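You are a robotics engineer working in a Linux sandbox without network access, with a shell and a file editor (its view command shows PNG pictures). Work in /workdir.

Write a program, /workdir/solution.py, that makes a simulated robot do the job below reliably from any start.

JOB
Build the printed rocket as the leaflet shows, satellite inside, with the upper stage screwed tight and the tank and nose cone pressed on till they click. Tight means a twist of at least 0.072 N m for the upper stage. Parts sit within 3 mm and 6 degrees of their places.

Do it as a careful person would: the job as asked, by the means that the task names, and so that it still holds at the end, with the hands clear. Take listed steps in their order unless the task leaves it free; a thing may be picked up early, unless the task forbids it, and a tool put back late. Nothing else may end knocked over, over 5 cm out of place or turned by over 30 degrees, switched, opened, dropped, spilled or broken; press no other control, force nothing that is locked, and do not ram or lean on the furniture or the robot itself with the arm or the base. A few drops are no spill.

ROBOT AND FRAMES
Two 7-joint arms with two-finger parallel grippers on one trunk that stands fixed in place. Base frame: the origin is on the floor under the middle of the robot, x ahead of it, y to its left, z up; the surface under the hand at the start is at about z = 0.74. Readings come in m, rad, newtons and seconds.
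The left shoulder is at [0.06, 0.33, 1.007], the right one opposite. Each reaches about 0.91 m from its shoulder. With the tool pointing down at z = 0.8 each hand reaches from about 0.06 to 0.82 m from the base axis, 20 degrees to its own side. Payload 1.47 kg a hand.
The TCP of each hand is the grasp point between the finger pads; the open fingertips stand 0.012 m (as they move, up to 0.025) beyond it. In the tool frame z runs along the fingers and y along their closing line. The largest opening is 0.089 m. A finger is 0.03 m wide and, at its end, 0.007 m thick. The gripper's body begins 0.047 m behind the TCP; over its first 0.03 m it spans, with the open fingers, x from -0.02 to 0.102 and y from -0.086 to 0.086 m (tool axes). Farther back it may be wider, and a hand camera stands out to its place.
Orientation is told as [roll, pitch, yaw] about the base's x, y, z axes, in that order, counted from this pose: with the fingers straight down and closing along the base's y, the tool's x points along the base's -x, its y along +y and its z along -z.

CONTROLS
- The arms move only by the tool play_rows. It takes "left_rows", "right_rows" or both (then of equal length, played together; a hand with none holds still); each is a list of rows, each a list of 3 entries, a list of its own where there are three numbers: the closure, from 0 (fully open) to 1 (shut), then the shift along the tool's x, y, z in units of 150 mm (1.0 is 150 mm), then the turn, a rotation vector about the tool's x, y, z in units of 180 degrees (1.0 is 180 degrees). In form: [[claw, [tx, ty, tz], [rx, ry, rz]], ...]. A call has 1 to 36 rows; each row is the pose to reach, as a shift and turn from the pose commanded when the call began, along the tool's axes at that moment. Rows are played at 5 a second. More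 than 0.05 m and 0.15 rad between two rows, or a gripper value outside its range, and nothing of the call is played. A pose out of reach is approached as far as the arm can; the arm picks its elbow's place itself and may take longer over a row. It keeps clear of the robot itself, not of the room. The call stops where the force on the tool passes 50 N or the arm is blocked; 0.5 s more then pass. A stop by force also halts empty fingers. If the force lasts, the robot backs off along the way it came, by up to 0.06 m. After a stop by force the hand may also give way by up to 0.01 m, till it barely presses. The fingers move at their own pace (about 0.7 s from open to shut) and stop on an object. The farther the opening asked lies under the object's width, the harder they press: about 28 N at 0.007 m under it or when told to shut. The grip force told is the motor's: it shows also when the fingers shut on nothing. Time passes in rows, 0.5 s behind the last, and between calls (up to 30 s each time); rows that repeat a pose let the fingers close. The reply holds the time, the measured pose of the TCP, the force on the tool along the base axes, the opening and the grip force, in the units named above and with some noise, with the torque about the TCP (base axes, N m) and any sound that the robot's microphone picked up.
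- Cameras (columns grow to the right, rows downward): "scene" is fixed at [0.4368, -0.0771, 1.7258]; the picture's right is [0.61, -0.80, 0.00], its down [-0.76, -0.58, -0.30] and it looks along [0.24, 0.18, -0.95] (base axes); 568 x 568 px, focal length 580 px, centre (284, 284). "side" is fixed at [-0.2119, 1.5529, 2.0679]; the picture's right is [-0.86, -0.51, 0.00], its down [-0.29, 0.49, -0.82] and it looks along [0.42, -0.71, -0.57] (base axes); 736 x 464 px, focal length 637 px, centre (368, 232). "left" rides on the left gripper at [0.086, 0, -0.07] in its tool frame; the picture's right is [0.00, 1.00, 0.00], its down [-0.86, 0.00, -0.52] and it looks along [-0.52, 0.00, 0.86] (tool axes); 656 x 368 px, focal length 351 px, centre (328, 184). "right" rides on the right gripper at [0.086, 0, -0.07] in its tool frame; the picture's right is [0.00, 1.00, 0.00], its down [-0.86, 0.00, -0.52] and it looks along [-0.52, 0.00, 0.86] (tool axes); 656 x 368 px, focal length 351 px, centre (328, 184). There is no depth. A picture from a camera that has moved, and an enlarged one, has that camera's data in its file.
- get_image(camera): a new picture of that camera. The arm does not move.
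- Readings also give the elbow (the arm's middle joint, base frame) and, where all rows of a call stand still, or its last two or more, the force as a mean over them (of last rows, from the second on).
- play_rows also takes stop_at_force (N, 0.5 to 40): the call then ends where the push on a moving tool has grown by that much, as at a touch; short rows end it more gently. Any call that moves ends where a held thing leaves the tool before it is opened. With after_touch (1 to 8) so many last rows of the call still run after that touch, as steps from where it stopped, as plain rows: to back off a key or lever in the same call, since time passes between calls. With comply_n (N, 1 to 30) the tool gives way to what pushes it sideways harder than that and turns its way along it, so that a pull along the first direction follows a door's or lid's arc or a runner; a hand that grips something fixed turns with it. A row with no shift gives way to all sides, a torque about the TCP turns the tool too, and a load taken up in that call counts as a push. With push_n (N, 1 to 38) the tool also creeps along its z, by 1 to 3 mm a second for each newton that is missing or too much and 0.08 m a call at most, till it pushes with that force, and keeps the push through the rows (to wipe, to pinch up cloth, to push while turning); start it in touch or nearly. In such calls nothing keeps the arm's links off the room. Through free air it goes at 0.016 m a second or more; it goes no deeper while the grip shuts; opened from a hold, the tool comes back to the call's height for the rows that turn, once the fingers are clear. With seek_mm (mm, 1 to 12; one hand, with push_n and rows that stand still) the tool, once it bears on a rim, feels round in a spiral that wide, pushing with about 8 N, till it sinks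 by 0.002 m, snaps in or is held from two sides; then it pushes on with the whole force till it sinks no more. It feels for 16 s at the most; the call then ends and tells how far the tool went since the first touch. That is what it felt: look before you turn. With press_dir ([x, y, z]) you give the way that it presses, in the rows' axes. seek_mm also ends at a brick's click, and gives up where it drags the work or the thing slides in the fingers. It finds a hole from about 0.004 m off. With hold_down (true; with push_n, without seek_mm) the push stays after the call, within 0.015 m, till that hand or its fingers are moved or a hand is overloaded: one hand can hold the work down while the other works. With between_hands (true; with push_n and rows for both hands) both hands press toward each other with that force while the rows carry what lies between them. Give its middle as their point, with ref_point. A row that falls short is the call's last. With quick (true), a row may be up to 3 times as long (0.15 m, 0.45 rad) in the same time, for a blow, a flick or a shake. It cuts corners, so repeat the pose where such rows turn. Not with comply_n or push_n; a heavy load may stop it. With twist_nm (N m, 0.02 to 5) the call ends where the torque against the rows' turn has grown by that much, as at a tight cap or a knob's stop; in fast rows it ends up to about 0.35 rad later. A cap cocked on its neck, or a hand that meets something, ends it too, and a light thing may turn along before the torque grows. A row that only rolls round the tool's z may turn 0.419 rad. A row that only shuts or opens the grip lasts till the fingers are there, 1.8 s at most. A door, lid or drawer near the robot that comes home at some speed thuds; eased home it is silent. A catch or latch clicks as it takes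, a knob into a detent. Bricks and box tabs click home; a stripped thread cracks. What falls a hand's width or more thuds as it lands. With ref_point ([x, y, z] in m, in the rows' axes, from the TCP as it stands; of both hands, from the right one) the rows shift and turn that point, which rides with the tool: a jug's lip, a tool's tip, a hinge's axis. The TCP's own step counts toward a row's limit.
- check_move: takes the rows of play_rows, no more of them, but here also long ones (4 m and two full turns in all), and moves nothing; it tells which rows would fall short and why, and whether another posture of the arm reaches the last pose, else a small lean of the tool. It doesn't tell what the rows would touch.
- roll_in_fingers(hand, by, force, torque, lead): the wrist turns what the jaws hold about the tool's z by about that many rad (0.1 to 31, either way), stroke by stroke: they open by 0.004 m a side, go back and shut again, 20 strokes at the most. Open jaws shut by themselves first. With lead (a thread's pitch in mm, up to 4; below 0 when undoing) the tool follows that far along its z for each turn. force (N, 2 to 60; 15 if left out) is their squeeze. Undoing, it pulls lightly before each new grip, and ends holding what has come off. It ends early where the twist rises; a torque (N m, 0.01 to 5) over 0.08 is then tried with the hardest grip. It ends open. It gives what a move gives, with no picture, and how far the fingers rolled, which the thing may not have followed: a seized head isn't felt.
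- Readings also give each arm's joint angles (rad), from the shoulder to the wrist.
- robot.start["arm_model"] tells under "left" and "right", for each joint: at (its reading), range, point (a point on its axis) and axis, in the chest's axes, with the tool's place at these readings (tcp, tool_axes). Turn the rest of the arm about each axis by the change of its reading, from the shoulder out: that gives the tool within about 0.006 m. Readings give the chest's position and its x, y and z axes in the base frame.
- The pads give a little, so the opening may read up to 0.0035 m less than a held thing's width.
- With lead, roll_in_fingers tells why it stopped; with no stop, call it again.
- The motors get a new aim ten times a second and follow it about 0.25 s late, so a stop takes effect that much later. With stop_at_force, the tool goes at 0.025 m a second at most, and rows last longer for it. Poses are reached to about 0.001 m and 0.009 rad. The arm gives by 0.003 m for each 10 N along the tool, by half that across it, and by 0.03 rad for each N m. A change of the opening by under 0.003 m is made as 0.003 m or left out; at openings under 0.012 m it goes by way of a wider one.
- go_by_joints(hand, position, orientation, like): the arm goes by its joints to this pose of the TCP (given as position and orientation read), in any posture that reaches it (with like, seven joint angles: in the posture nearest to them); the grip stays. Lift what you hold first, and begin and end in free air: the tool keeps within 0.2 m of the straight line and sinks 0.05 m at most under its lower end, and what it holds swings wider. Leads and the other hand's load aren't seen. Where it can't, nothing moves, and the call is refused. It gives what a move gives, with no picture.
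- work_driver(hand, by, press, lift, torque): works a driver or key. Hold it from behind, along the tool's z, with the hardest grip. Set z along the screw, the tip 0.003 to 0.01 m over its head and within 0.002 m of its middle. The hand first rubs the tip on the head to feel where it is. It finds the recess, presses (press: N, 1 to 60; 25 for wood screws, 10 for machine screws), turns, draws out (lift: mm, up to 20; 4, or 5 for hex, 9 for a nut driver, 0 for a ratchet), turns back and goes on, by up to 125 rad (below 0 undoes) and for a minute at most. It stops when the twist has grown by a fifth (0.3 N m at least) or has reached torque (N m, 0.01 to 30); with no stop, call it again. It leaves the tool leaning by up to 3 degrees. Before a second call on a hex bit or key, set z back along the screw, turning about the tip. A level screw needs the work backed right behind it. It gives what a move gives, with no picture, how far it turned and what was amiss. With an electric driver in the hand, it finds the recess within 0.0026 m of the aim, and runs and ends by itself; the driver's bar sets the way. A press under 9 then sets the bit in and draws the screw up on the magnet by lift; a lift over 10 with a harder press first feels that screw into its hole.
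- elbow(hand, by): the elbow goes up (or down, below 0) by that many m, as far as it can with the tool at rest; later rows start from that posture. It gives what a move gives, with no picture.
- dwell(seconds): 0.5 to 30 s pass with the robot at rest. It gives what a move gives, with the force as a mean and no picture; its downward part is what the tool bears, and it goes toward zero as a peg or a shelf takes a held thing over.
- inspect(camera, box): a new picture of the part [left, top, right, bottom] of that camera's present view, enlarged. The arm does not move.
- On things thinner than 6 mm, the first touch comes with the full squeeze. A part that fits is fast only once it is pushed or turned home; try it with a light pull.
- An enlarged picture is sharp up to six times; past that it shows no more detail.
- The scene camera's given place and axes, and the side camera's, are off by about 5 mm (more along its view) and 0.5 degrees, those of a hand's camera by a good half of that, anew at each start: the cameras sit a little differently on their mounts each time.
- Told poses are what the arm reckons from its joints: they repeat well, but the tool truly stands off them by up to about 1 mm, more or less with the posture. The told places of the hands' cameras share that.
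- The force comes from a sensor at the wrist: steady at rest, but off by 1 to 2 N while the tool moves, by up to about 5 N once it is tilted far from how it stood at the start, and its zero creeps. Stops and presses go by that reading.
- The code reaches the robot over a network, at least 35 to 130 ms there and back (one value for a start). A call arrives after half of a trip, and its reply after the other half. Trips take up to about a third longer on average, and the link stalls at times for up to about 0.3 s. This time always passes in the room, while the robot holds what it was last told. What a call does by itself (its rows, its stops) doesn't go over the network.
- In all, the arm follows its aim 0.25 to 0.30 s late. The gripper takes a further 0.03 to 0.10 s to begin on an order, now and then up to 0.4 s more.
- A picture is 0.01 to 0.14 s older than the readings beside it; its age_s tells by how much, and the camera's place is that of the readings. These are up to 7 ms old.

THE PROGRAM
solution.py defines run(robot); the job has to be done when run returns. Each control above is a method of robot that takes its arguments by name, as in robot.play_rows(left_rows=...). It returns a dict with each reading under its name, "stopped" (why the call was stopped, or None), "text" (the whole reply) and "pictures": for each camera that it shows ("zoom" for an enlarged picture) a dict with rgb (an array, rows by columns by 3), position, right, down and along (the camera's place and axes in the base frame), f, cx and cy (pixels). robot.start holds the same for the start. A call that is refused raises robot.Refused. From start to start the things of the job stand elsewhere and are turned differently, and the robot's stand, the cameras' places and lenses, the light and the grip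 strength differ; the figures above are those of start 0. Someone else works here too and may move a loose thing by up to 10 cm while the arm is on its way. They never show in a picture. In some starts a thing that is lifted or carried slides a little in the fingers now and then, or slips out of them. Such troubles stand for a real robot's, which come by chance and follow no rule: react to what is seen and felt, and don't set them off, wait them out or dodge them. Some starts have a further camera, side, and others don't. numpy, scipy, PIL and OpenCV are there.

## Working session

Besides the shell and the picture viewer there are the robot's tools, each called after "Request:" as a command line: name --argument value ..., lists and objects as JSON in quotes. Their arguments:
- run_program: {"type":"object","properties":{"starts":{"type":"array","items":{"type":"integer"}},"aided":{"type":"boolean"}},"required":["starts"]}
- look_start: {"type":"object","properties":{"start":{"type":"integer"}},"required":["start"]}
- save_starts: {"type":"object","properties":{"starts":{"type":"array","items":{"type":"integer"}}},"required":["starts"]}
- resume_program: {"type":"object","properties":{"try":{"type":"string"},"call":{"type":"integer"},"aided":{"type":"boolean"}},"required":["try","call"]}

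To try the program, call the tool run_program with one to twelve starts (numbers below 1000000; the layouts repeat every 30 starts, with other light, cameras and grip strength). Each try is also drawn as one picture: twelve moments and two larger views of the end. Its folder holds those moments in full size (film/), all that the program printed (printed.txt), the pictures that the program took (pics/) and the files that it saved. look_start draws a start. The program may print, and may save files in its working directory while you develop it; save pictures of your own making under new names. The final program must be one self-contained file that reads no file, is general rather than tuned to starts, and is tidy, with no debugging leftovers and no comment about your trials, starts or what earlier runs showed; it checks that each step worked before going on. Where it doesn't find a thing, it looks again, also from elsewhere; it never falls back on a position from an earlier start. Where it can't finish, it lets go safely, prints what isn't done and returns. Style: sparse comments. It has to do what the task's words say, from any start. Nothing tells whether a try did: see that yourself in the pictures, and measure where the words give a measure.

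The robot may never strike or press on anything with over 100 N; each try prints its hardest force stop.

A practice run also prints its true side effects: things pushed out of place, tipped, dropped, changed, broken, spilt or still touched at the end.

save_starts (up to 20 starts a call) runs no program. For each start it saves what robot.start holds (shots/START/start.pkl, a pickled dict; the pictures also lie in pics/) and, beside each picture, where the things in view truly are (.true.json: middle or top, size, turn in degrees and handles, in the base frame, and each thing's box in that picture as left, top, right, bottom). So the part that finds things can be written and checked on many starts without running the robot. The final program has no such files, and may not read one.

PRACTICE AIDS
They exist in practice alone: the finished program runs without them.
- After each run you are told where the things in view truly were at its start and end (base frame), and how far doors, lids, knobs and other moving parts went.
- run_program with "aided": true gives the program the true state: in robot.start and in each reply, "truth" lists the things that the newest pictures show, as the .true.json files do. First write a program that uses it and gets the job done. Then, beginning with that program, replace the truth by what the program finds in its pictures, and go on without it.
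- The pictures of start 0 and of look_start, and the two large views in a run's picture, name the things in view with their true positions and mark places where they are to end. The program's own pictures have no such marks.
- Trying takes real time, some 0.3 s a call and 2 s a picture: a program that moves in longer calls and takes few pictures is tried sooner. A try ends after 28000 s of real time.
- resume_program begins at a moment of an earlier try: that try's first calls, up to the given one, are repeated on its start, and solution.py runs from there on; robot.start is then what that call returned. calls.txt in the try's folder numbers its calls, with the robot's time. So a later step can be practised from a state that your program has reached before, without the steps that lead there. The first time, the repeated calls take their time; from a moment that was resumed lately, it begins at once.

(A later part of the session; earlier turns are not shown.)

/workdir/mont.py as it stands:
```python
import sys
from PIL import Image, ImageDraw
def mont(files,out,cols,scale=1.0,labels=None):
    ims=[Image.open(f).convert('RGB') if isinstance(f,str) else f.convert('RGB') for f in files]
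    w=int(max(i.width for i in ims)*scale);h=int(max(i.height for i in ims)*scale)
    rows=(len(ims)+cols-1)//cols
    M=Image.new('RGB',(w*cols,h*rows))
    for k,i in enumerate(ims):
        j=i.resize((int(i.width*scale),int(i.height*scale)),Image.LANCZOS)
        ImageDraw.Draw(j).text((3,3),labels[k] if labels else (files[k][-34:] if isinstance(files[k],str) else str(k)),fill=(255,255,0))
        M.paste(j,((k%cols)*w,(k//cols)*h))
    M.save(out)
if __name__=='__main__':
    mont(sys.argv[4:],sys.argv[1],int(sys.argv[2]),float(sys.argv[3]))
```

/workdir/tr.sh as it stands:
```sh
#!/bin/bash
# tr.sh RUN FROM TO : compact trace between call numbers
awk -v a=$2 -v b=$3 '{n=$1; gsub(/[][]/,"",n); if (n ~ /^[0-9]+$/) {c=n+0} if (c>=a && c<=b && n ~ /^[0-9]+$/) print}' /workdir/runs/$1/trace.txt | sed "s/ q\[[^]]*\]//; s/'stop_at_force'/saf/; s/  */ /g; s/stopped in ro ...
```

Request:
run_program --starts '[1,2,5,8,10,12,15,18,21,25]' --aided true

```text
start 1: the program ran to its end; ended at 383 s after 132 calls; force stops 0; side effects: none; picture: runs/029_start1/film.png
truly, at the start (base frame, m): rocket stand middle [0.655, -0.097, 0.783], turned -131.0 degrees; rocket fin middle [0.563, 0.167, 0.766], turned -90.0 degrees; rocket fin middle [0.647, 0.167, 0.766], turned -90.0 degrees; rocket fin middle [0.563, 0.077, 0.766], turned -90.0 degrees; rocket fin middle [0.647, 0.077, 0.766], turned -90.0 degrees; rocket booster middle [0.7, 0.17, 0.785], turned 0.0 degrees; rocket booster middle [0.7, 0.08, 0.785], turned 0.0 degrees; rocket collar middle [0.691, -0.363, 0.75], turned -90.0 degrees; model satellite middle [0.541, -0.315, 0.756], turned -90.0 degrees; fuel tank middle [0.672, -0.291, 0.768], turned 19.0 degrees; upper stage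 middle [0.586, -0.319, 0.764], turned 1.0 degrees; nose cone middle [0.634, -0.389, 0.762], turned 6.0 degrees; fin tray middle [0.625, 0.125, 0.748], turned -90.0 degrees; rocket section tray middle [0.625, -0.315, 0.747], turned -90.0 degrees
truly, at the end (base frame, m): rocket stand middle [0.387, 0.003, 0.783], turned -135.0 degrees; rocket fin middle [0.606, 0.207, 0.752], turned -8.0 degrees; rocket fin middle [0.592, 0.055, 0.755], turned 91.0 degrees; rocket fin middle [0.387, 0.042, 0.79], turned 91.0 degrees; rocket fin middle [0.348, 0.003, 0.79], turned -180.0 degrees; rocket booster middle [0.7, 0.17, 0.785], turned 0.0 degrees; rocket booster middle [0.7, 0.08, 0.785], turned 0.0 degrees; rocket collar middle [0.691, -0.363, 0.75], turned -90.0 degrees; model satellite middle [0.541, -0.315, 0.756], turned -90.0 degrees; fuel tank middle [0.672, -0.291, 0.768], turned 19.0 degrees; upper stage middle [0.586, -0.319, 0.764], turned 1.0 degrees; nose cone middle [0.634, -0.389, 0.762], turned 6.0 degrees; rocket section tray middle [0.625, -0.315, 0.747], turned -90.0 degrees
Setback: dropped on purpose.
Setback: the fin slipped out of the fingers.
Setback: dropped on purpose.
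Setback: the fin is no longer where it was.
Setback: found no way to take the fin.
Setback: found no way to take the fin.
Setback: the fin is no longer where it was.
Setback: missed the fin.
Setback: found no way to take the fin.
Setback: found no way to take the fin.
Setback: the fin is no longer where it was.
Setback: the fin is no longer where it was.
Setback: found no way to take the fin.
Setback: found no way to take the fin.
Not done: fin, fin.

start 2: the program ran to its end; ended at 301 s after 128 calls; force stops 0; side effects: none; picture: runs/029_start2/film.png
truly, at the start (base frame, m): rocket stand middle [0.675, 0.047, 0.783], turned 86.0 degrees; rocket fin middle [0.564, 0.307, 0.766], turned -90.0 degrees; rocket fin middle [0.648, 0.307, 0.766], turned -90.0 degrees; rocket fin middle [0.564, 0.217, 0.766], turned -90.0 degrees; rocket fin middle [0.648, 0.217, 0.766], turned -90.0 degrees; rocket booster middle [0.701, 0.311, 0.785], turned 0.0 degrees; rocket booster middle [0.701, 0.221, 0.785], turned 0.0 degrees; rocket collar middle [0.679, -0.214, 0.75], turned -88.0 degrees; model satellite middle [0.527, -0.17, 0.756], turned -88.0 degrees; fuel tank middle [0.672, -0.118, 0.786], turned -83.0 degrees; upper stage middle [0.59, -0.116, 0.764], turned -88.0 degrees; nose cone middle [0.593, -0.185, 0.762], turned 158.0 degrees; fin tray middle [0.626, 0.266, 0.748], turned -90.0 degrees; rocket section tray middle [0.611, -0.168, 0.747], turned -88.0 degrees
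truly, at the end (base frame, m): rocket stand middle [0.391, -0.001, 0.783], turned 45.0 degrees; rocket fin middle [0.43, -0.001, 0.79], turned 0.0 degrees; rocket fin middle [0.501, 0.141, 0.751], turned 43.0 degrees; rocket fin middle [0.392, -0.04, 0.79], turned -89.0 degrees; rocket fin middle [0.391, 0.038, 0.79], turned 91.0 degrees; rocket booster middle [0.701, 0.311, 0.785], turned 0.0 degrees; rocket booster middle [0.701, 0.221, 0.785], turned 0.0 degrees; rocket collar middle [0.679, -0.214, 0.75], turned -88.0 degrees; model satellite middle [0.527, -0.17, 0.756], turned -88.0 degrees; fuel tank middle [0.672, -0.118, 0.786], turned -83.0 degrees; upper stage middle [0.59, -0.116, 0.764], turned -88.0 degrees; nose cone middle [0.593, -0.185, 0.762], turned 158.0 degrees
Setback: dropped on purpose.
Setback: dropped on purpose.
Setback: dropped on purpose.
Setback: found no way to take the fin.
Setback: found no way to take the fin.
Setback: found no way to take the fin.
Setback: found no way to take the fin.
Setback: found no way to take the fin.
Setback: found no way to take the fin.
Setback: found no way to take the fin.
Setback: found no way to take the fin.
Setback: found no way to take the fin.
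Setback: found no way to take the fin.
Setback: found no way to take the fin.
Setback: found no way to take the fin.
Setback: found no way to take the fin.
Not done: fin.

start 5: the program ran to its end; ended at 479 s after 227 calls; force stops 0; side effects: none; picture: runs/029_start5/film.png
truly, at the start (base frame, m): rocket stand middle [0.63, -0.003, 0.783], turned -7.0 degrees; rocket fin middle [0.613, 0.266, 0.766], turned -90.0 degrees; rocket fin middle [0.697, 0.266, 0.766], turned -90.0 degrees; rocket fin middle [0.613, 0.176, 0.766], turned -90.0 degrees; rocket fin middle [0.697, 0.176, 0.766], turned -90.0 degrees; rocket booster middle [0.75, 0.27, 0.785], turned 0.0 degrees; rocket booster middle [0.75, 0.18, 0.785], turned 0.0 degrees; rocket collar middle [0.729, -0.257, 0.75], turned -85.0 degrees; model satellite middle [0.576, -0.224, 0.756], turned -85.0 degrees; fuel tank middle [0.716, -0.162, 0.786], turned -80.0 degrees; upper stage middle [0.64, -0.19, 0.764], turned -173.0 degrees; nose cone middle [0.636, -0.24, 0.762], turned 160.0 degrees; fin tray middle [0.675, 0.225, 0.748], turned -90.0 degrees; teal t-shirt middle [0.807, -0.552, 0.788], its own corners (two of the hem, then the upper outer ends) [[0.713, -0.561, 0.747], [0.817, -0.534, 0.746], [0.726, -0.682, 0.756], [0.738, -0.493, 0.745]], the middle of its top edge [0.917, -0.585, 0.749], 12% lying open; wash basket middle [0.815, -0.575, 0.782], turned -90.0 degrees
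truly, at the end (base frame, m): rocket stand middle [0.422, 0.001, 0.783], turned 48.0 degrees; rocket fin middle [0.424, -0.038, 0.79], turned -87.0 degrees; rocket fin middle [0.383, -0.001, 0.79], turned -177.0 degrees; rocket fin middle [0.46, 0.003, 0.79], turned 2.0 degrees; rocket fin middle [0.42, 0.04, 0.79], turned 92.0 degrees; rocket booster middle [0.75, 0.275, 0.785], turned 0.0 degrees; rocket booster middle [0.75, 0.185, 0.785], turned 0.0 degrees; rocket collar middle [0.729, -0.257, 0.75], turned -85.0 degrees; model satellite middle [0.576, -0.224, 0.756], turned -85.0 degrees; fuel tank middle [0.716, -0.162, 0.786], turned -80.0 degrees; upper stage middle [0.64, -0.19, 0.764], turned -173.0 degrees; nose cone middle [0.636, -0.24, 0.762], turned 160.0 degrees
Setback: dropped on purpose.
Setback: dropped on purpose.
Setback: the fin keeps moving.
Setback: missed the fin.
Setback: the fin is no longer where it was.
The rocket is built.

start 8: the program ran to its end; ended at 370 s after 168 calls; force stops 0; side effects: none; picture: runs/029_start8/film.png
truly, at the start (base frame, m): rocket stand middle [0.568, -0.051, 0.783], turned -124.0 degrees; rocket fin middle [0.561, 0.217, 0.766], turned -87.0 degrees; rocket fin middle [0.645, 0.22, 0.766], turned -87.0 degrees; rocket fin middle [0.565, 0.127, 0.766], turned -87.0 degrees; rocket fin middle [0.649, 0.13, 0.766], turned -87.0 degrees; rocket booster middle [0.698, 0.226, 0.785], turned 3.0 degrees; rocket booster middle [0.702, 0.137, 0.785], turned 3.0 degrees; rocket collar middle [0.691, -0.313, 0.75], turned -90.0 degrees; model satellite middle [0.541, -0.265, 0.756], turned -90.0 degrees; fuel tank middle [0.687, -0.217, 0.786], turned -85.0 degrees; upper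 stage middle [0.605, -0.213, 0.764], turned -90.0 degrees; nose cone middle [0.611, -0.288, 0.762], turned 136.0 degrees; rocket section tray middle [0.625, -0.265, 0.747], turned -90.0 degrees
truly, at the end (base frame, m): rocket stand middle [0.397, -0.006, 0.783], turned -136.0 degrees; rocket fin middle [0.398, 0.033, 0.79], turned 89.0 degrees; rocket fin middle [0.397, -0.045, 0.79], turned -91.0 degrees; rocket fin middle [0.436, -0.007, 0.79], turned -1.0 degrees; rocket fin middle [0.358, -0.005, 0.79], turned 179.0 degrees; rocket booster middle [0.699, 0.227, 0.785], turned 3.0 degrees; rocket booster middle [0.703, 0.137, 0.785], turned 3.0 degrees; rocket collar middle [0.691, -0.313, 0.75], turned -90.0 degrees; model satellite middle [0.541, -0.265, 0.756], turned -90.0 degrees; fuel tank middle [0.687, -0.217, 0.786], turned -85.0 degrees; upper stage middle [0.605, -0.213, 0.764], turned -90.0 degrees; nose cone middle [0.611, -0.288, 0.762], turned 136.0 degrees
Setback: dropped on purpose.
Setback: the fin slipped out of the fingers.
Setback: dropped on purpose.
Setback: dropped on purpose.
The rocket is built.

start 10: the program ran to its end; ended at 319 s after 128 calls; force stops 0; side effects: none; picture: runs/029_start10/film.png
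truly, at the start (base frame, m): rocket stand middle [0.593, 0.05, 0.783], turned -91.0 degrees; rocket fin middle [0.578, 0.311, 0.766], turned -90.0 degrees; rocket fin middle [0.662, 0.312, 0.766], turned -90.0 degrees; rocket fin middle [0.578, 0.221, 0.766], turned -90.0 degrees; rocket fin middle [0.662, 0.222, 0.766], turned -90.0 degrees; rocket booster middle [0.715, 0.315, 0.785], turned 0.0 degrees; rocket booster middle [0.715, 0.225, 0.785], turned 0.0 degrees; rocket collar middle [0.671, -0.21, 0.75], turned -89.0 degrees; model satellite middle [0.52, -0.165, 0.756], turned -89.0 degrees; fuel tank middle [0.665, -0.114, 0.786], turned -84.0 degrees; upper stage middle [0.582, -0.152, 0.764], turned -2.0 degrees; nose cone middle [0.567, -0.213, 0.762], turned 32.0 degrees; rocket section tray middle [0.604, -0.163, 0.747], turned -89.0 degrees; fin tray middle [0.64, 0.27, 0.748], turned -90.0 degrees
truly, at the end (base frame, m): rocket stand middle [0.388, -0.002, 0.783], turned -135.0 degrees; rocket fin middle [0.559, 0.223, 0.747], turned -47.0 degrees; rocket fin middle [0.35, -0.001, 0.79], turned 179.0 degrees; rocket fin middle [0.388, -0.041, 0.79], turned -90.0 degrees; rocket fin middle [0.389, 0.037, 0.79], turned 90.0 degrees; rocket booster middle [0.715, 0.316, 0.785], turned 0.0 degrees; rocket booster middle [0.715, 0.226, 0.785], turned 0.0 degrees; rocket collar middle [0.671, -0.21, 0.75], turned -89.0 degrees; model satellite middle [0.52, -0.165, 0.756], turned -89.0 degrees; fuel tank middle [0.665, -0.114, 0.786], turned -84.0 degrees; upper stage middle [0.582, -0.152, 0.764], turned -2.0 degrees; nose cone middle [0.567, -0.213, 0.762], turned 32.0 degrees
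Setback: dropped on purpose.
Setback: dropped on purpose.
Setback: found no way to take the fin.
Setback: found no way to take the fin.
Setback: found no way to take the fin.
Setback: found no way to take the fin.
Setback: found no way to take the fin.
Setback: found no way to take the fin.
Setback: found no way to take the fin.
Setback: found no way to take the fin.
Setback: found no way to take the fin.
Setback: found no way to take the fin.
Setback: found no way to take the fin.
Setback: found no way to take the fin.
Setback: found no way to take the fin.
Setback: found no way to take the fin.
Not done: fin.

start 12: the program ran to its end; ended at 403 s after 175 calls; force stops 0; side effects: none; picture: runs/029_start12/film.png
truly, at the start (base frame, m): rocket stand middle [0.554, -0.044, 0.783], turned 137.0 degrees; rocket fin middle [0.567, 0.222, 0.766], turned -91.0 degrees; rocket fin middle [0.651, 0.221, 0.766], turned -91.0 degrees; rocket fin middle [0.566, 0.132, 0.766], turned -91.0 degrees; rocket fin middle [0.65, 0.131, 0.766], turned -91.0 degrees; rocket booster middle [0.704, 0.224, 0.785], turned -1.0 degrees; rocket booster middle [0.703, 0.134, 0.785], turned -1.0 degrees; rocket collar middle [0.691, -0.313, 0.75], turned -90.0 degrees; model satellite middle [0.541, -0.265, 0.756], turned -90.0 degrees; fuel tank middle [0.673, -0.229, 0.768], turned -177.0 degrees; upper stage middle [0.613, -0.245, 0.764], turned 11.0 degrees; nose cone middle [0.641, -0.351, 0.762], turned 5.0 degrees; rocket section tray middle [0.625, -0.265, 0.747], turned -90.0 degrees; fin tray middle [0.628, 0.18, 0.748], turned -91.0 degrees
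truly, at the end (base frame, m): rocket stand middle [0.396, 0.001, 0.783], turned -134.0 degrees; rocket fin middle [0.435, 0.002, 0.79], turned 1.0 degrees; rocket fin middle [0.397, -0.038, 0.79], turned -89.0 degrees; rocket fin middle [0.395, 0.04, 0.79], turned 91.0 degrees; rocket fin middle [0.357, 0.0, 0.79], turned -179.0 degrees; rocket booster middle [0.704, 0.227, 0.785], turned 1.0 degrees; rocket booster middle [0.703, 0.137, 0.785], turned 0.0 degrees; rocket collar middle [0.691, -0.313, 0.75], turned -90.0 degrees; model satellite middle [0.541, -0.265, 0.756], turned -90.0 degrees; fuel tank middle [0.673, -0.229, 0.768], turned -177.0 degrees; upper stage middle [0.613, -0.245, 0.764], turned 11.0 degrees; nose cone middle [0.641, -0.351, 0.762], turned 5.0 degrees
Setback: dropped on purpose.
Setback: dropped on purpose.
Setback: dropped on purpose.
Setback: found no way to take the fin.
The rocket is built.

start 15: the program ran to its end; ended at 363 s after 172 calls; force stops 0; side effects: none; picture: runs/029_start15/film.png
truly, at the start (base frame, m): rocket stand middle [0.56, -0.041, 0.783], turned 163.0 degrees; rocket fin middle [0.563, 0.217, 0.766], turned -90.0 degrees; rocket fin middle [0.647, 0.217, 0.766], turned -90.0 degrees; rocket fin middle [0.563, 0.127, 0.766], turned -90.0 degrees; rocket fin middle [0.647, 0.127, 0.766], turned -90.0 degrees; rocket booster middle [0.7, 0.22, 0.785], turned 0.0 degrees; rocket booster middle [0.7, 0.13, 0.785], turned 0.0 degrees; rocket collar middle [0.691, -0.313, 0.75], turned -90.0 degrees; model satellite middle [0.541, -0.265, 0.756], turned -90.0 degrees; fuel tank middle [0.67, -0.237, 0.768], turned -156.0 degrees; upper stage middle [0.554, -0.212, 0.764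], turned 73.0 degrees; nose cone middle [0.605, -0.317, 0.773], turned -90.0 degrees; rocket section tray middle [0.625, -0.265, 0.747], turned -90.0 degrees; fin tray middle [0.625, 0.175, 0.748], turned -90.0 degrees
truly, at the end (base frame, m): rocket stand middle [0.387, -0.006, 0.783], turned -134.0 degrees; rocket fin middle [0.387, 0.033, 0.79], turned 91.0 degrees; rocket fin middle [0.349, -0.006, 0.79], turned -179.0 degrees; rocket fin middle [0.387, -0.044, 0.79], turned -90.0 degrees; rocket fin middle [0.426, -0.005, 0.79], turned 1.0 degrees; rocket booster middle [0.698, 0.22, 0.785], turned 0.0 degrees; rocket booster middle [0.697, 0.13, 0.785], turned 0.0 degrees; rocket collar middle [0.691, -0.313, 0.75], turned -90.0 degrees; model satellite middle [0.541, -0.265, 0.756], turned -90.0 degrees; fuel tank middle [0.67, -0.237, 0.768], turned -156.0 degrees; upper stage middle [0.554, -0.212, 0.764], turned 73.0 degrees; nose cone middle [0.605, -0.317, 0.773], turned -90.0 degrees
Setback: dropped on purpose.
Setback: dropped on purpose.
The rocket is built.

start 18: the program ran to its end; ended at 389 s after 169 calls; force stops 0; side effects: none; picture: runs/029_start18/film.png
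truly, at the start (base frame, m): rocket stand middle [0.676, 0.076, 0.783], turned -90.0 degrees; rocket fin middle [0.563, 0.317, 0.766], turned -90.0 degrees; rocket fin middle [0.647, 0.317, 0.766], turned -90.0 degrees; rocket fin middle [0.563, 0.227, 0.766], turned -90.0 degrees; rocket fin middle [0.647, 0.227, 0.766], turned -90.0 degrees; rocket booster middle [0.7, 0.32, 0.785], turned 0.0 degrees; rocket booster middle [0.7, 0.23, 0.785], turned 0.0 degrees; rocket collar middle [0.654, -0.243, 0.75], turned -65.0 degrees; model satellite middle [0.538, -0.161, 0.756], turned -91.0 degrees; fuel tank middle [0.699, -0.128, 0.768], turned -73.0 degrees; upper stage middle [0.603, -0.111, 0.764], turned -91.0 degrees; nose cone middle [0.611, -0.179, 0.762], turned -61.0 degrees; rocket section tray middle [0.622, -0.163, 0.747], turned -91.0 degrees; fin tray middle [0.625, 0.275, 0.748], turned -90.0 degrees
truly, at the end (base frame, m): rocket stand middle [0.388, 0.003, 0.783], turned -136.0 degrees; rocket fin middle [0.388, -0.036, 0.79], turned -91.0 degrees; rocket fin middle [0.426, 0.002, 0.79], turned -1.0 degrees; rocket fin middle [0.388, 0.042, 0.79], turned 90.0 degrees; rocket fin middle [0.349, 0.003, 0.79], turned 180.0 degrees; rocket booster middle [0.7, 0.32, 0.785], turned 0.0 degrees; rocket booster middle [0.7, 0.23, 0.785], turned 0.0 degrees; rocket collar middle [0.654, -0.243, 0.75], turned -65.0 degrees; model satellite middle [0.538, -0.161, 0.756], turned -91.0 degrees; fuel tank middle [0.699, -0.128, 0.768], turned -73.0 degrees; upper stage middle [0.603, -0.111, 0.764], turned -91.0 degrees; nose cone middle [0.611, -0.179, 0.762], turned -61.0 degrees; fin tray middle [0.625, 0.275, 0.748], turned -90.0 degrees
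Setback: dropped on purpose.
Setback: the fin is no longer where it was.
Setback: dropped on purpose.
Setback: found no way to take the fin.
Setback: found no way to take the fin.
Setback: the fin is no longer where it was.
The rocket is built.

start 21: the program ran to its end; ended at 567 s after 226 calls; force stops 0; side effects: none; picture: runs/029_start21/film.png
truly, at the start (base frame, m): rocket stand middle [0.64, -0.042, 0.783], turned 29.0 degrees; rocket fin middle [0.616, 0.221, 0.766], turned -90.0 degrees; rocket fin middle [0.7, 0.22, 0.766], turned -90.0 degrees; rocket fin middle [0.616, 0.131, 0.766], turned -90.0 degrees; rocket fin middle [0.7, 0.13, 0.766], turned -90.0 degrees; rocket booster middle [0.753, 0.224, 0.785], turned 0.0 degrees; rocket booster middle [0.753, 0.134, 0.785], turned 0.0 degrees; rocket collar middle [0.746, -0.347, 0.75], turned -147.0 degrees; model satellite middle [0.591, -0.265, 0.756], turned -90.0 degrees; fuel tank middle [0.747, -0.246, 0.768], turned -42.0 degrees; upper stage middle [0.649, -0.244, 0.764], turned 35.0 degrees; nose cone middle [0.641, -0.34, 0.762], turned 128.0 degrees; fin tray middle [0.678, 0.179, 0.748], turned -90.0 degrees
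truly, at the end (base frame, m): rocket stand middle [0.443, 0.003, 0.783], turned 49.0 degrees; rocket fin middle [0.59, 0.21, 0.753], turned -96.0 degrees; rocket fin middle [0.706, 0.214, 0.775], turned -90.0 degrees; rocket fin middle [0.44, 0.041, 0.79], turned 94.0 degrees; rocket fin middle [0.404, 0.0, 0.79], turned -176.0 degrees; rocket booster middle [0.753, 0.224, 0.785], turned 0.0 degrees; rocket booster middle [0.753, 0.134, 0.785], turned 0.0 degrees; rocket collar middle [0.746, -0.347, 0.75], turned -147.0 degrees; model satellite middle [0.591, -0.265, 0.756], turned -90.0 degrees; fuel tank middle [0.747, -0.246, 0.768], turned -42.0 degrees; upper stage middle [0.649, -0.244, 0.764], turned 35.0 degrees; nose cone middle [0.641, -0.34, 0.762], turned 128.0 degrees
Setback: the stand is no longer where it was.
Setback: dropped on purpose.
Setback: dropped on purpose.
Setback: dropped on purpose.
Setback: found no way to take the fin.
Setback: the fin is no longer where it was.
Setback: the fin is no longer where it was.
Setback: found no way to take the fin.
Setback: found no way to take the fin.
Setback: the fin is no longer where it was.
Setback: the fin is no longer where it was.
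Setback: found no way to take the fin.
Setback: found no way to take the fin.
Setback: the fin is no longer where it was.
Setback: the fin is no longer where it was.
Not done: fin, fin.

start 25: the program ran to its end; ended at 476 s after 249 calls; force stops 0; side effects: none; picture: runs/029_start25/film.png
truly, at the start (base frame, m): rocket stand middle [0.578, -0.101, 0.783], turned -169.0 degrees; rocket fin middle [0.569, 0.174, 0.766], turned -95.0 degrees; rocket fin middle [0.653, 0.166, 0.766], turned -95.0 degrees; rocket fin middle [0.561, 0.084, 0.766], turned -95.0 degrees; rocket fin middle [0.644, 0.077, 0.766], turned -95.0 degrees; rocket booster middle [0.706, 0.165, 0.785], turned -5.0 degrees; rocket booster middle [0.698, 0.076, 0.785], turned -5.0 degrees; rocket collar middle [0.681, -0.348, 0.75], turned 134.0 degrees; model satellite middle [0.541, -0.315, 0.756], turned -90.0 degrees; fuel tank middle [0.687, -0.267, 0.786], turned -85.0 degrees; upper stage middle [0.601, -0.308, 0.764], turned 40.0 degrees; nose cone middle [0.605, -0.367, 0.773], turned -90.0 degrees; rocket section tray middle [0.625, -0.315, 0.747], turned -90.0 degrees; fin tray middle [0.627, 0.127, 0.748], turned -95.0 degrees
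truly, at the end (base frame, m): rocket stand middle [0.39, 0.0, 0.783], turned -135.0 degrees; rocket fin middle [0.391, -0.038, 0.79], turned -90.0 degrees; rocket fin middle [0.429, 0.0, 0.79], turned 0.0 degrees; rocket fin middle [0.391, 0.039, 0.79], turned 90.0 degrees; rocket fin middle [0.352, 0.0, 0.79], turned -180.0 degrees; rocket booster middle [0.711, 0.165, 0.785], turned -5.0 degrees; rocket booster middle [0.703, 0.075, 0.785], turned -5.0 degrees; rocket collar middle [0.681, -0.348, 0.75], turned 134.0 degrees; model satellite middle [0.541, -0.315, 0.756], turned -90.0 degrees; fuel tank middle [0.687, -0.267, 0.786], turned -85.0 degrees; upper stage middle [0.601, -0.308, 0.764], turned 40.0 degrees; nose cone middle [0.605, -0.367, 0.773], turned -90.0 degrees; rocket section tray middle [0.625, -0.315, 0.747], turned -90.0 degrees
Setback: dropped on purpose.
Setback: dropped on purpose.
Setback: the fin slipped out of the fingers.
Setback: the fin keeps moving.
Setback: found no way to take the fin over.
Setback: found no way to pass the fin over.
Setback: found no way to pass the fin over.
Setback: the fin is no longer where it was.
Setback: found no way to pass the fin over.
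Setback: found no way to pass the fin over.
Setback: dropped on purpose.
The rocket is built.
```

```bash
cd /workdir; for d in runs/029*; do echo == $d; grep -E 'DRAG|stopped in' $d/log.txt | cut -c1-150; done
```

```text
== runs/029_start1
== runs/029_start10
== runs/029_start12
[148 342s] DRAG fin tilt 0 wanted [0. 0. 0.] 30 got [1.22 2.75 0.69] 7
== runs/029_start15
[132 292s] DRAG fin tilt 0 wanted [-6.   10.39  0.  ] 30 got [-3.59 12.01 -0.23] 16
[143 308s] DRAG fin tilt 0 wanted [ 0. 12.  0.] 0 got [ 0.36 12.22  0.31] 1
== runs/029_start18
== runs/029_start2
== runs/029_start21
== runs/029_start25
[100 207s]     play_rows stopped in row 6 (left hand): the held thing left the tool; the commanded pose is now the measured one []
[113 237s] DRAG fin tilt 0 wanted [ 0. -0.  0.] 30 got [ 0.1  -1.23 -1.28] 4
[121 251s] DRAG fin tilt 0 wanted [ 0. -0. -0.] 30 got [ 1.15 -1.02  0.1 ] 4
[129 266s] DRAG fin tilt 0 wanted [ 0.  0. -0.] 30 got [ 0.37 -0.54 -0.1 ] 4
[137 280s] DRAG fin tilt 0 wanted [ 0.  0. -0.] 30 got [ 1.19 -0.41 -0.07] 6
== runs/029_start5
[106 224s] DRAG fin tilt 0 wanted [-0. -0.  0.] 30 got [-4.51  1.2   0.37] 7
[114 238s] DRAG fin tilt 0 wanted [0. 0. 0.] 30 got [-2.69  2.33  1.32] 6
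[122 252s] DRAG fin tilt 0 wanted [ 0.  0. -0.] 30 got [-3.36  3.3   0.5 ] 6
[130 265s] DRAG fin tilt 0 wanted [  6.   -10.39  -0.  ] 30 got [ 1.22 -5.3   0.27] 9
[138 280s] DRAG fin tilt 0 wanted [12. -0. -0.] 0 got [11.63  0.14 -0.78] 1
[159 325s] DRAG fin tilt 0 wanted [12.  0.  0.] 30 got [ 7.22 -1.96 -1.08] 11
[167 338s] DRAG fin tilt 0 wanted [12.  0.  0.] 0 got [11.77 -0.42 -0.02] 1
== runs/029_start8
```

```bash
cd /workdir; for s in 1 2 10 21; do echo == $s; grep -vE 'found no way|detect|mount |scene error|seat ' runs/029_start$s/log.txt | cut -c1-120 | tail -14; grep -E '^ +fin |refind fin' runs/029_start$s/trace.txt | tail -5 | cut -c1-150; ls runs/029_start$s/o*.png | tail -3 | xargs; done
```

```text
== 1
[69 153s]     go_by_joints stopped (left hand): the held thing left the tool; the commanded pose is now the measured one
[69 153s] !! the fin slipped out of the fingers
[90 201s] MOUNTED fin 0.5 -> 0.5
[98 215s] DROP fin 0.26 [591.6 117.9 803.5][ -0.1  -0.6 -89.7]
[99 217s] !! dropped on purpose
[106 240s] refind failed fin
[106 240s] !! the fin is no longer where it was
[113 286s] refind failed fin
[113 286s] !! the fin is no longer where it was
[121 298s] !! missed the fin
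[128 343s] refind failed fin
[128 343s] !! the fin is no longer where it was
[131 349s] refind failed fin
[131 349s] !! the fin is no longer where it was
      fin 0.46 [592.   62.  766.4] [592.1  38.5 743.9][-0.2 -0.  90.2]
[128] refind fin False
      fin 0.42 [591.8  63.2 766.1] [592.3  39.6 743.7][-0.2  0.2 90.9]
[131] refind fin False
      fin 0.52 [592.2  47.9 772.6] [592.3  24.9 749.6][  91.8   91.3 -178.4]
runs/029_start1/o125.png runs/029_start1/o128.png runs/029_start1/o131.png
== 2
[13 42s] will drop [np.str_('fin'), np.str_('fin'), np.str_('fin'), np.str_('fin')]
[42 96s] DROP fin 0.68 [463.   47.5 834.6][  0.   -0.1 -89.9]
[43 98s]     play_rows  ['heard: thud']
[43 98s] !! dropped on purpose
[63 145s] MOUNTED fin -0.5 -> -0.5
[71 158s] DROP fin 0.03 [645.7 232.4 775.9][ -2.5  -0.9 -98.1]
[72 160s] !! dropped on purpose
[89 208s] MOUNTED fin 0.2 -> 0.2
[96 225s] DROP fin 0.28 [604.9 214.4 786.3][  -3.9  -12.2 -140.6]
[97 226s] !! dropped on purpose
[120 276s] passed fin [28.5  0.  46.2][-179.9   -0.2  179.8]
[127 291s] MOUNTED fin 0.8 -> 0.8
[79] refind fin 0.69 moved [ 0.91 -0.38  1.4 ] 0.9 [647.4 330.  744.7][  0.1  -0.1 -88.9]
[92] refind fin 0.85 moved [ 0.24  0.36 -0.72] 1.1 [648.1 330.4 744. ][ -0.1  -0.  -90. ]
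      fin 0.85 [615.6 206.7 747. ] [638.5 229.9 747.4][179.2  91.7  90.7]
      fin 0.72 [500.8 140.8 743.1] [468.8 140.8 737.3][-46.1  86.9 101.2]
[105] refind fin 0.74 moved [ 1.66 -0.11  1.01] 2.9 [640.1 229.9 748.5][179.4  89.7  88.6]
runs/029_start2/o115.png runs/029_start2/o122.png runs/029_start2/o127.png
== 10
[13 37s] will drop [np.str_('fin'), np.str_('fin'), np.str_('fin'), np.str_('fin')]
[44 91s] DROP fin 0.02 [576.9 241.  775.9][  0.1  -0.1 -93.1]
[45 92s] !! dropped on purpose
[63 134s] MOUNTED fin 0.2 -> 0.2
[71 149s] DROP fin 0.14 [567.2 281.1 835.4][   0.2    0.  -102.4]
[72 150s] !! dropped on purpose
[91 193s] MOUNTED fin 0.6 -> 0.6
[112 256s] passed fin [28.7 -0.  46.2][ 179.9   -0.3 -179.6]
[123 278s] MOUNTED fin 35.4 2.1 -> 2.1
[79] refind fin 0.79 moved [1.49 0.2  0.78] 0.5 [662.2 336.8 744.4][  0.2  -0.1 -89.3]
[79] refind fin 0.67 moved [ 2.39  1.56 -1.12] 2.8 [587.9 242.1 745.5][ 96.8  91.9 179.8]
[95] refind fin 0.70 moved [-0.32 -2.    0.49] 2.1 [587.3 240.8 745.3][ 95.7  90.1 179.3]
[95] refind fin 0.69 moved [ 2.8  -0.98  4.65] 8.9 [528.6 224.5 750.9][ 43.9  91.  -90.4]
[127] refind fin 0.81 moved [-0.88  1.37 -3.42] 2.1 [527.7 225.4 748.5][ 44.9  91.9 -88.8]
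runs/029_start10/o121.png runs/029_start10/o123.png runs/029_start10/o127.png
== 21
[110 237s] DROP fin 0.02 [696.5 238.4 795.6][ -0.    0.1 -89.8]
[111 238s] !! dropped on purpose
[130 288s] refind failed fin
[130 288s] !! the fin is no longer where it was
[149 323s] refind failed fin
[149 323s] !! the fin is no longer where it was
[168 386s] refind failed fin
[168 386s] !! the fin is no longer where it was
[187 433s] refind failed fin
[187 433s] !! the fin is no longer where it was
[206 508s] refind failed fin
[206 508s] !! the fin is no longer where it was
[225 557s] refind failed fin
[225 557s] !! the fin is no longer where it was
      fin 0.57 [703.5 218.6 767.3] [699.5 197.2 743.1][  84.9   88.1 -174.8]
[206] refind fin False
      fin 0.79 [591.6 213.9 750.1] [572.2 239.6 745.7][ -6.3  76.7 -88.2]
      fin 0.55 [703.7 218.3 767.3] [699.7 196.5 743.5][  84.8   89.  -175.1]
[225] refind fin False
runs/029_start21/o220.png runs/029_start21/o222.png runs/029_start21/o225.png
```

```bash
cd /workdir; ls runs/029_start2/o*.png | xargs -n1 basename | tail -12 | xargs; rm -f v/a.png; python3 mont.py v/a.png 2 1.1 runs/029_start1/o106.png runs/029_start1/o131.png runs/029_start10/o127.png runs/029_start21/o130.png runs/029_start21/o222.png runs/029_start2/o105.png
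```

```text
o089.png o092.png o099.png o100.png o101.png o102.png o105.png o110.png o112.png o115.png o122.png o127.png
```

View /workdir/v/a.png

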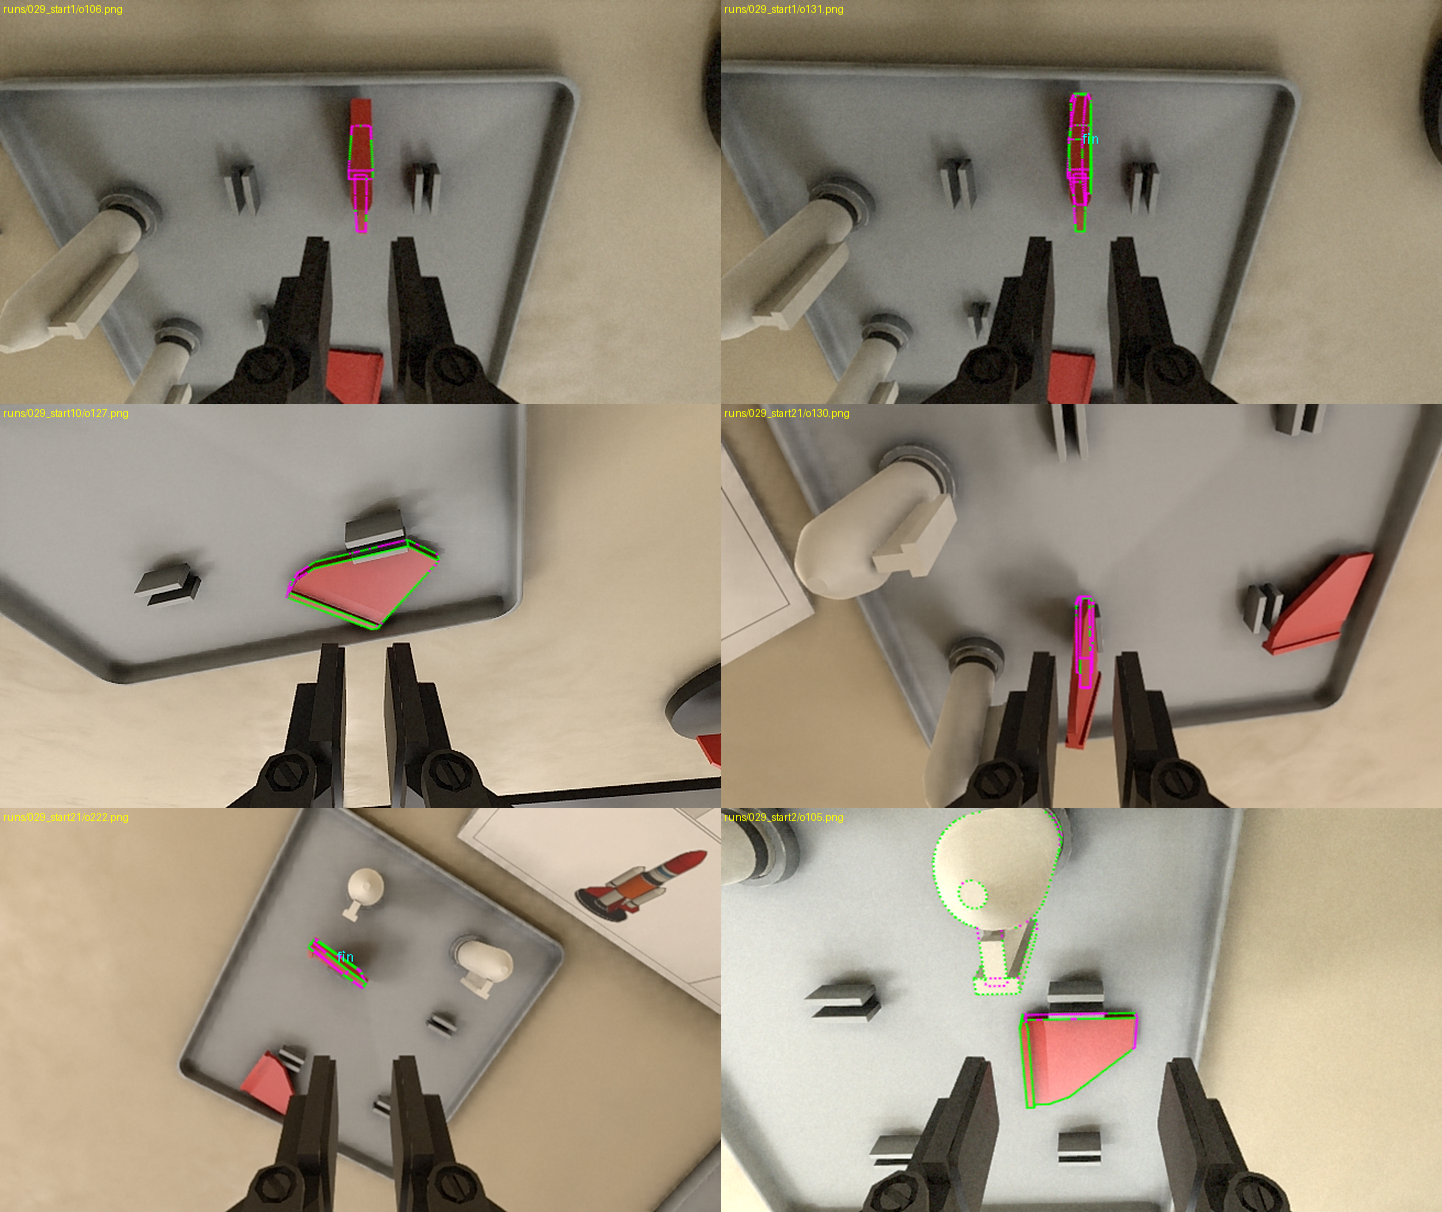

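```bash
cd /workdir; cat runs/02[6789]_*/trace.txt | grep -oE 'refind [a-z ]+ 0\.[0-9]+' | awk '{q=$NF; $NF=""; k=$0; n[k]++; if(q<0.5)a[k]++; if(q<0.55)b[k]++; if(q<0.6)c[k]++; if(q<0.65)d[k]++} END{for(k in n) print k,n[k],a[k]+0,b[k]+0,c[k]+0,d[k]+0}'; ./tr.sh 029_start25 138 200 150 | grep -vE 'play |go_b' | head -40; grep -E '^ +(14[5-9]|15[0-9]) ' runs/029_start25/trace.txt | sed 's/ q\[[^]]*\]//; s/  */ /g' | cut -c1-140
```

```text
refind fin  330 3 12 32 63
refind upper stage  35 0 0 7 19
refind collar  31 0 0 0 4
refind stand  357 0 1 6 31
refind nose cone  51 0 2 5 15
refind satellite  38 0 0 0 2
refind tank  30 0 0 0 1
refind booster  167 0 2 12 31
[140] refind fin 0.58 moved [0.82 1.21 0.69] 5.1 [649.8 129.8 755.8][-174.4 99.4 -83.4]
[140] refind fin 0.55 moved [ 1.64 0.07 -0.12] 0.4 [652.1 177.7 744.8][ 78.2 90.5 -179.5]
[140] refind booster 0.59 moved [1.66 0.31 0.13] 0.0 [715.4 163.7 744.2][-0.2 -0.1 -5.1]
[143] refind fin 0.67 moved [ 0.87 -1.87 -0.63] 11.6 [650.7 127.1 748.8][-176.1 89.9 -90. ]
[143] refind fin 0.53 moved [-0.51 -0.15 0.06] 2.5 [650.6 177.9 744.8][ 78. 90.3 -177.1]
[146] refind fin 0.58 moved [ 1.19 0.32 -0.01] 4.5 [654.2 177.8 744.6][ 80. 90. 178.9]
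[146] refind fin 0.68 moved [-0.66 -0.24 -1.19] 1.4 [649.8 126.7 746.9][-176.6 88.8 -90.7]
[146] refind booster 0.55 moved [-0.38 0.11 -0.32] 0.2 [714.9 163.8 743.8][-0.3 0.1 -5.2]
[149] refind fin 0.70 moved [-0.27 -1.09 -0.13] 1.8 [653. 177.2 744.2][ 79. 89.3 -179.7]
[149] refind fin 0.82 moved [ 0.24 -0.05 0.31] 2.8 [650.6 127.2 747.1][-175.2 86.9 -89.3]
[149] refind booster 0.68 moved [ 0.31 -0.23 0.24] 0.6 [715.4 163.8 744.1][ 0.1 -0.2 -4.9]
[152] refind fin 0.66 moved [-0.18 0.37 0.22] 0.5 [652.9 177.3 744.6][ 79. 89.8 -179.9]
[152] refind booster 0.74 moved [-0.35 0.03 0.31] 0.2 [714.9 163.8 744.4][ 0. -0. -4.9]
[155] refind fin 0.65 moved [ 0.17 -0.08 0. ] 0.6 [653.2 177.3 744.6][ 79.5 89.7 -179.8]
[155] refind fin 0.84 moved [0.09 0.09 0.22] 0.3 [650.7 127.3 747.5][-175.2 87. -89. ]
[155] refind booster 0.66 moved [ 0.63 0.37 -0.4 ] 0.2 [715.6 164.2 744. ][ 0. -0.1 -4.7]
[155] grip fin [653.2 177.3 744.6][ 79.5 89.7 -179.8] G [44.6 -0. 1. ][180. 90. 0.] 11
[159] load fin 0.65 slid [ 1.66 0.13 -1.56] [-0.18 -1.23 0.32]
[161] load fin 0.60 slid [-0.45 -1.1 -1.31] [ -0.14 -27.31 0.05]
[162] load fin 0.73 slid [ 0.13 -0.07 -0.01] [-0.02 0.16 0.03]
[163] load fin 0.70 slid [-0.09 -0.02 -0.12] [-0.01 0.57 0.05]
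[171] refind fin 0.46 moved [ 0.84 13.54 2.69] 5.7 [391. 219.6 739.7][ -90.3 56.5 -179.6]
[174] refind fin False
[177] refind fin 0.52 moved [ 0.33 0.44 -0.29] 2.4 [650.8 127.4 748.3][-176. 89.3 -88.5]
[177] refind booster 0.79 moved [-0.31 0.07 0.08] 0.4 [715.2 164.2 744.1][ 0. -0. -5.1]
[177] grip fin [650.8 127.4 748.3][-176. 89.3 -88.5] G [ 23.5 -21.1 4. ][90. 90. 0.] 61
[182] load fin 0.68 slid [ 0.02 -0.45 0.15] [-0.61 0.25 -0.15]
[184] load fin 0.61 slid [-0.12 -0.32 -0.05] [0.33 0.05 0.25]
[190] grip fin [578.1 -11.5 871.3][-107.7 48.6 -62.8] G [30.5 0. 46.4][180. -8. 180.] 18
[199] load fin 0.80 slid [-0.37 0.39 -0.31] [ 0.01 0.55 -0.31]
[199] rocket 0.81 moved [ 0.1 -0.7 0.5][ 0. -0.1 0.7]
[200] before [ 0.2 0.2 50.1][-0.1 0.1 -0. ]
 145 293.6 l go_b [656. 199.9 856.4][ 0.3 0.2 168.1] w13.7 F[ 0.5 0.5 -0.4] 
 147 295.5 l play [656.4 199.8 856.7][ 0. -0.2 168.2] w10.8 F[ 0.4 0.3 -0.4] 
 148 298.0 l go_b [652.8 179.4 829.7][-1.1 0.3 79.7] w10.8 F[0.5 0.6 0. ] 
 150 301.2 l play [652.9 179.4 829.4][-1.1 0.3 79.8] w13.7 F[ 0.3 0.6 -0.1] 
 151 302.2 l play [657. 198.5 856.2][-0.1 -0.1 79.1] w13.7 F[ 0. -0.1 -0.3] 
 153 304.5 l play [657. 198.4 855.9][-0.1 -0.2 79.1] w10.8 F[ 0.1 0.5 -0.4] 
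 154 305.6 l play [653.5 178. 829.2][-0.1 -0.2 79.1] w10.8 F[ 0.1 0.5 -0.1] 
 156 309.2 l play {'stop_at_force': 5} [653.4 178.1 788.7][ 0.4 -0.4 79.6] w10.8 F[ 0.1 0.5 -0.1] 
 157 310.2 l play [653.4 178.1 788.7][ 0.4 -0.4 79.6] w4.0 F[0.1 0.4 0. ] 
 158 311.6 l play {'stop_at_force': 8} [653.4 178.3 809.2][ 0.3 -0.4 79.6] w4.0 F[ 0.2 0.4 -0.4] 
```

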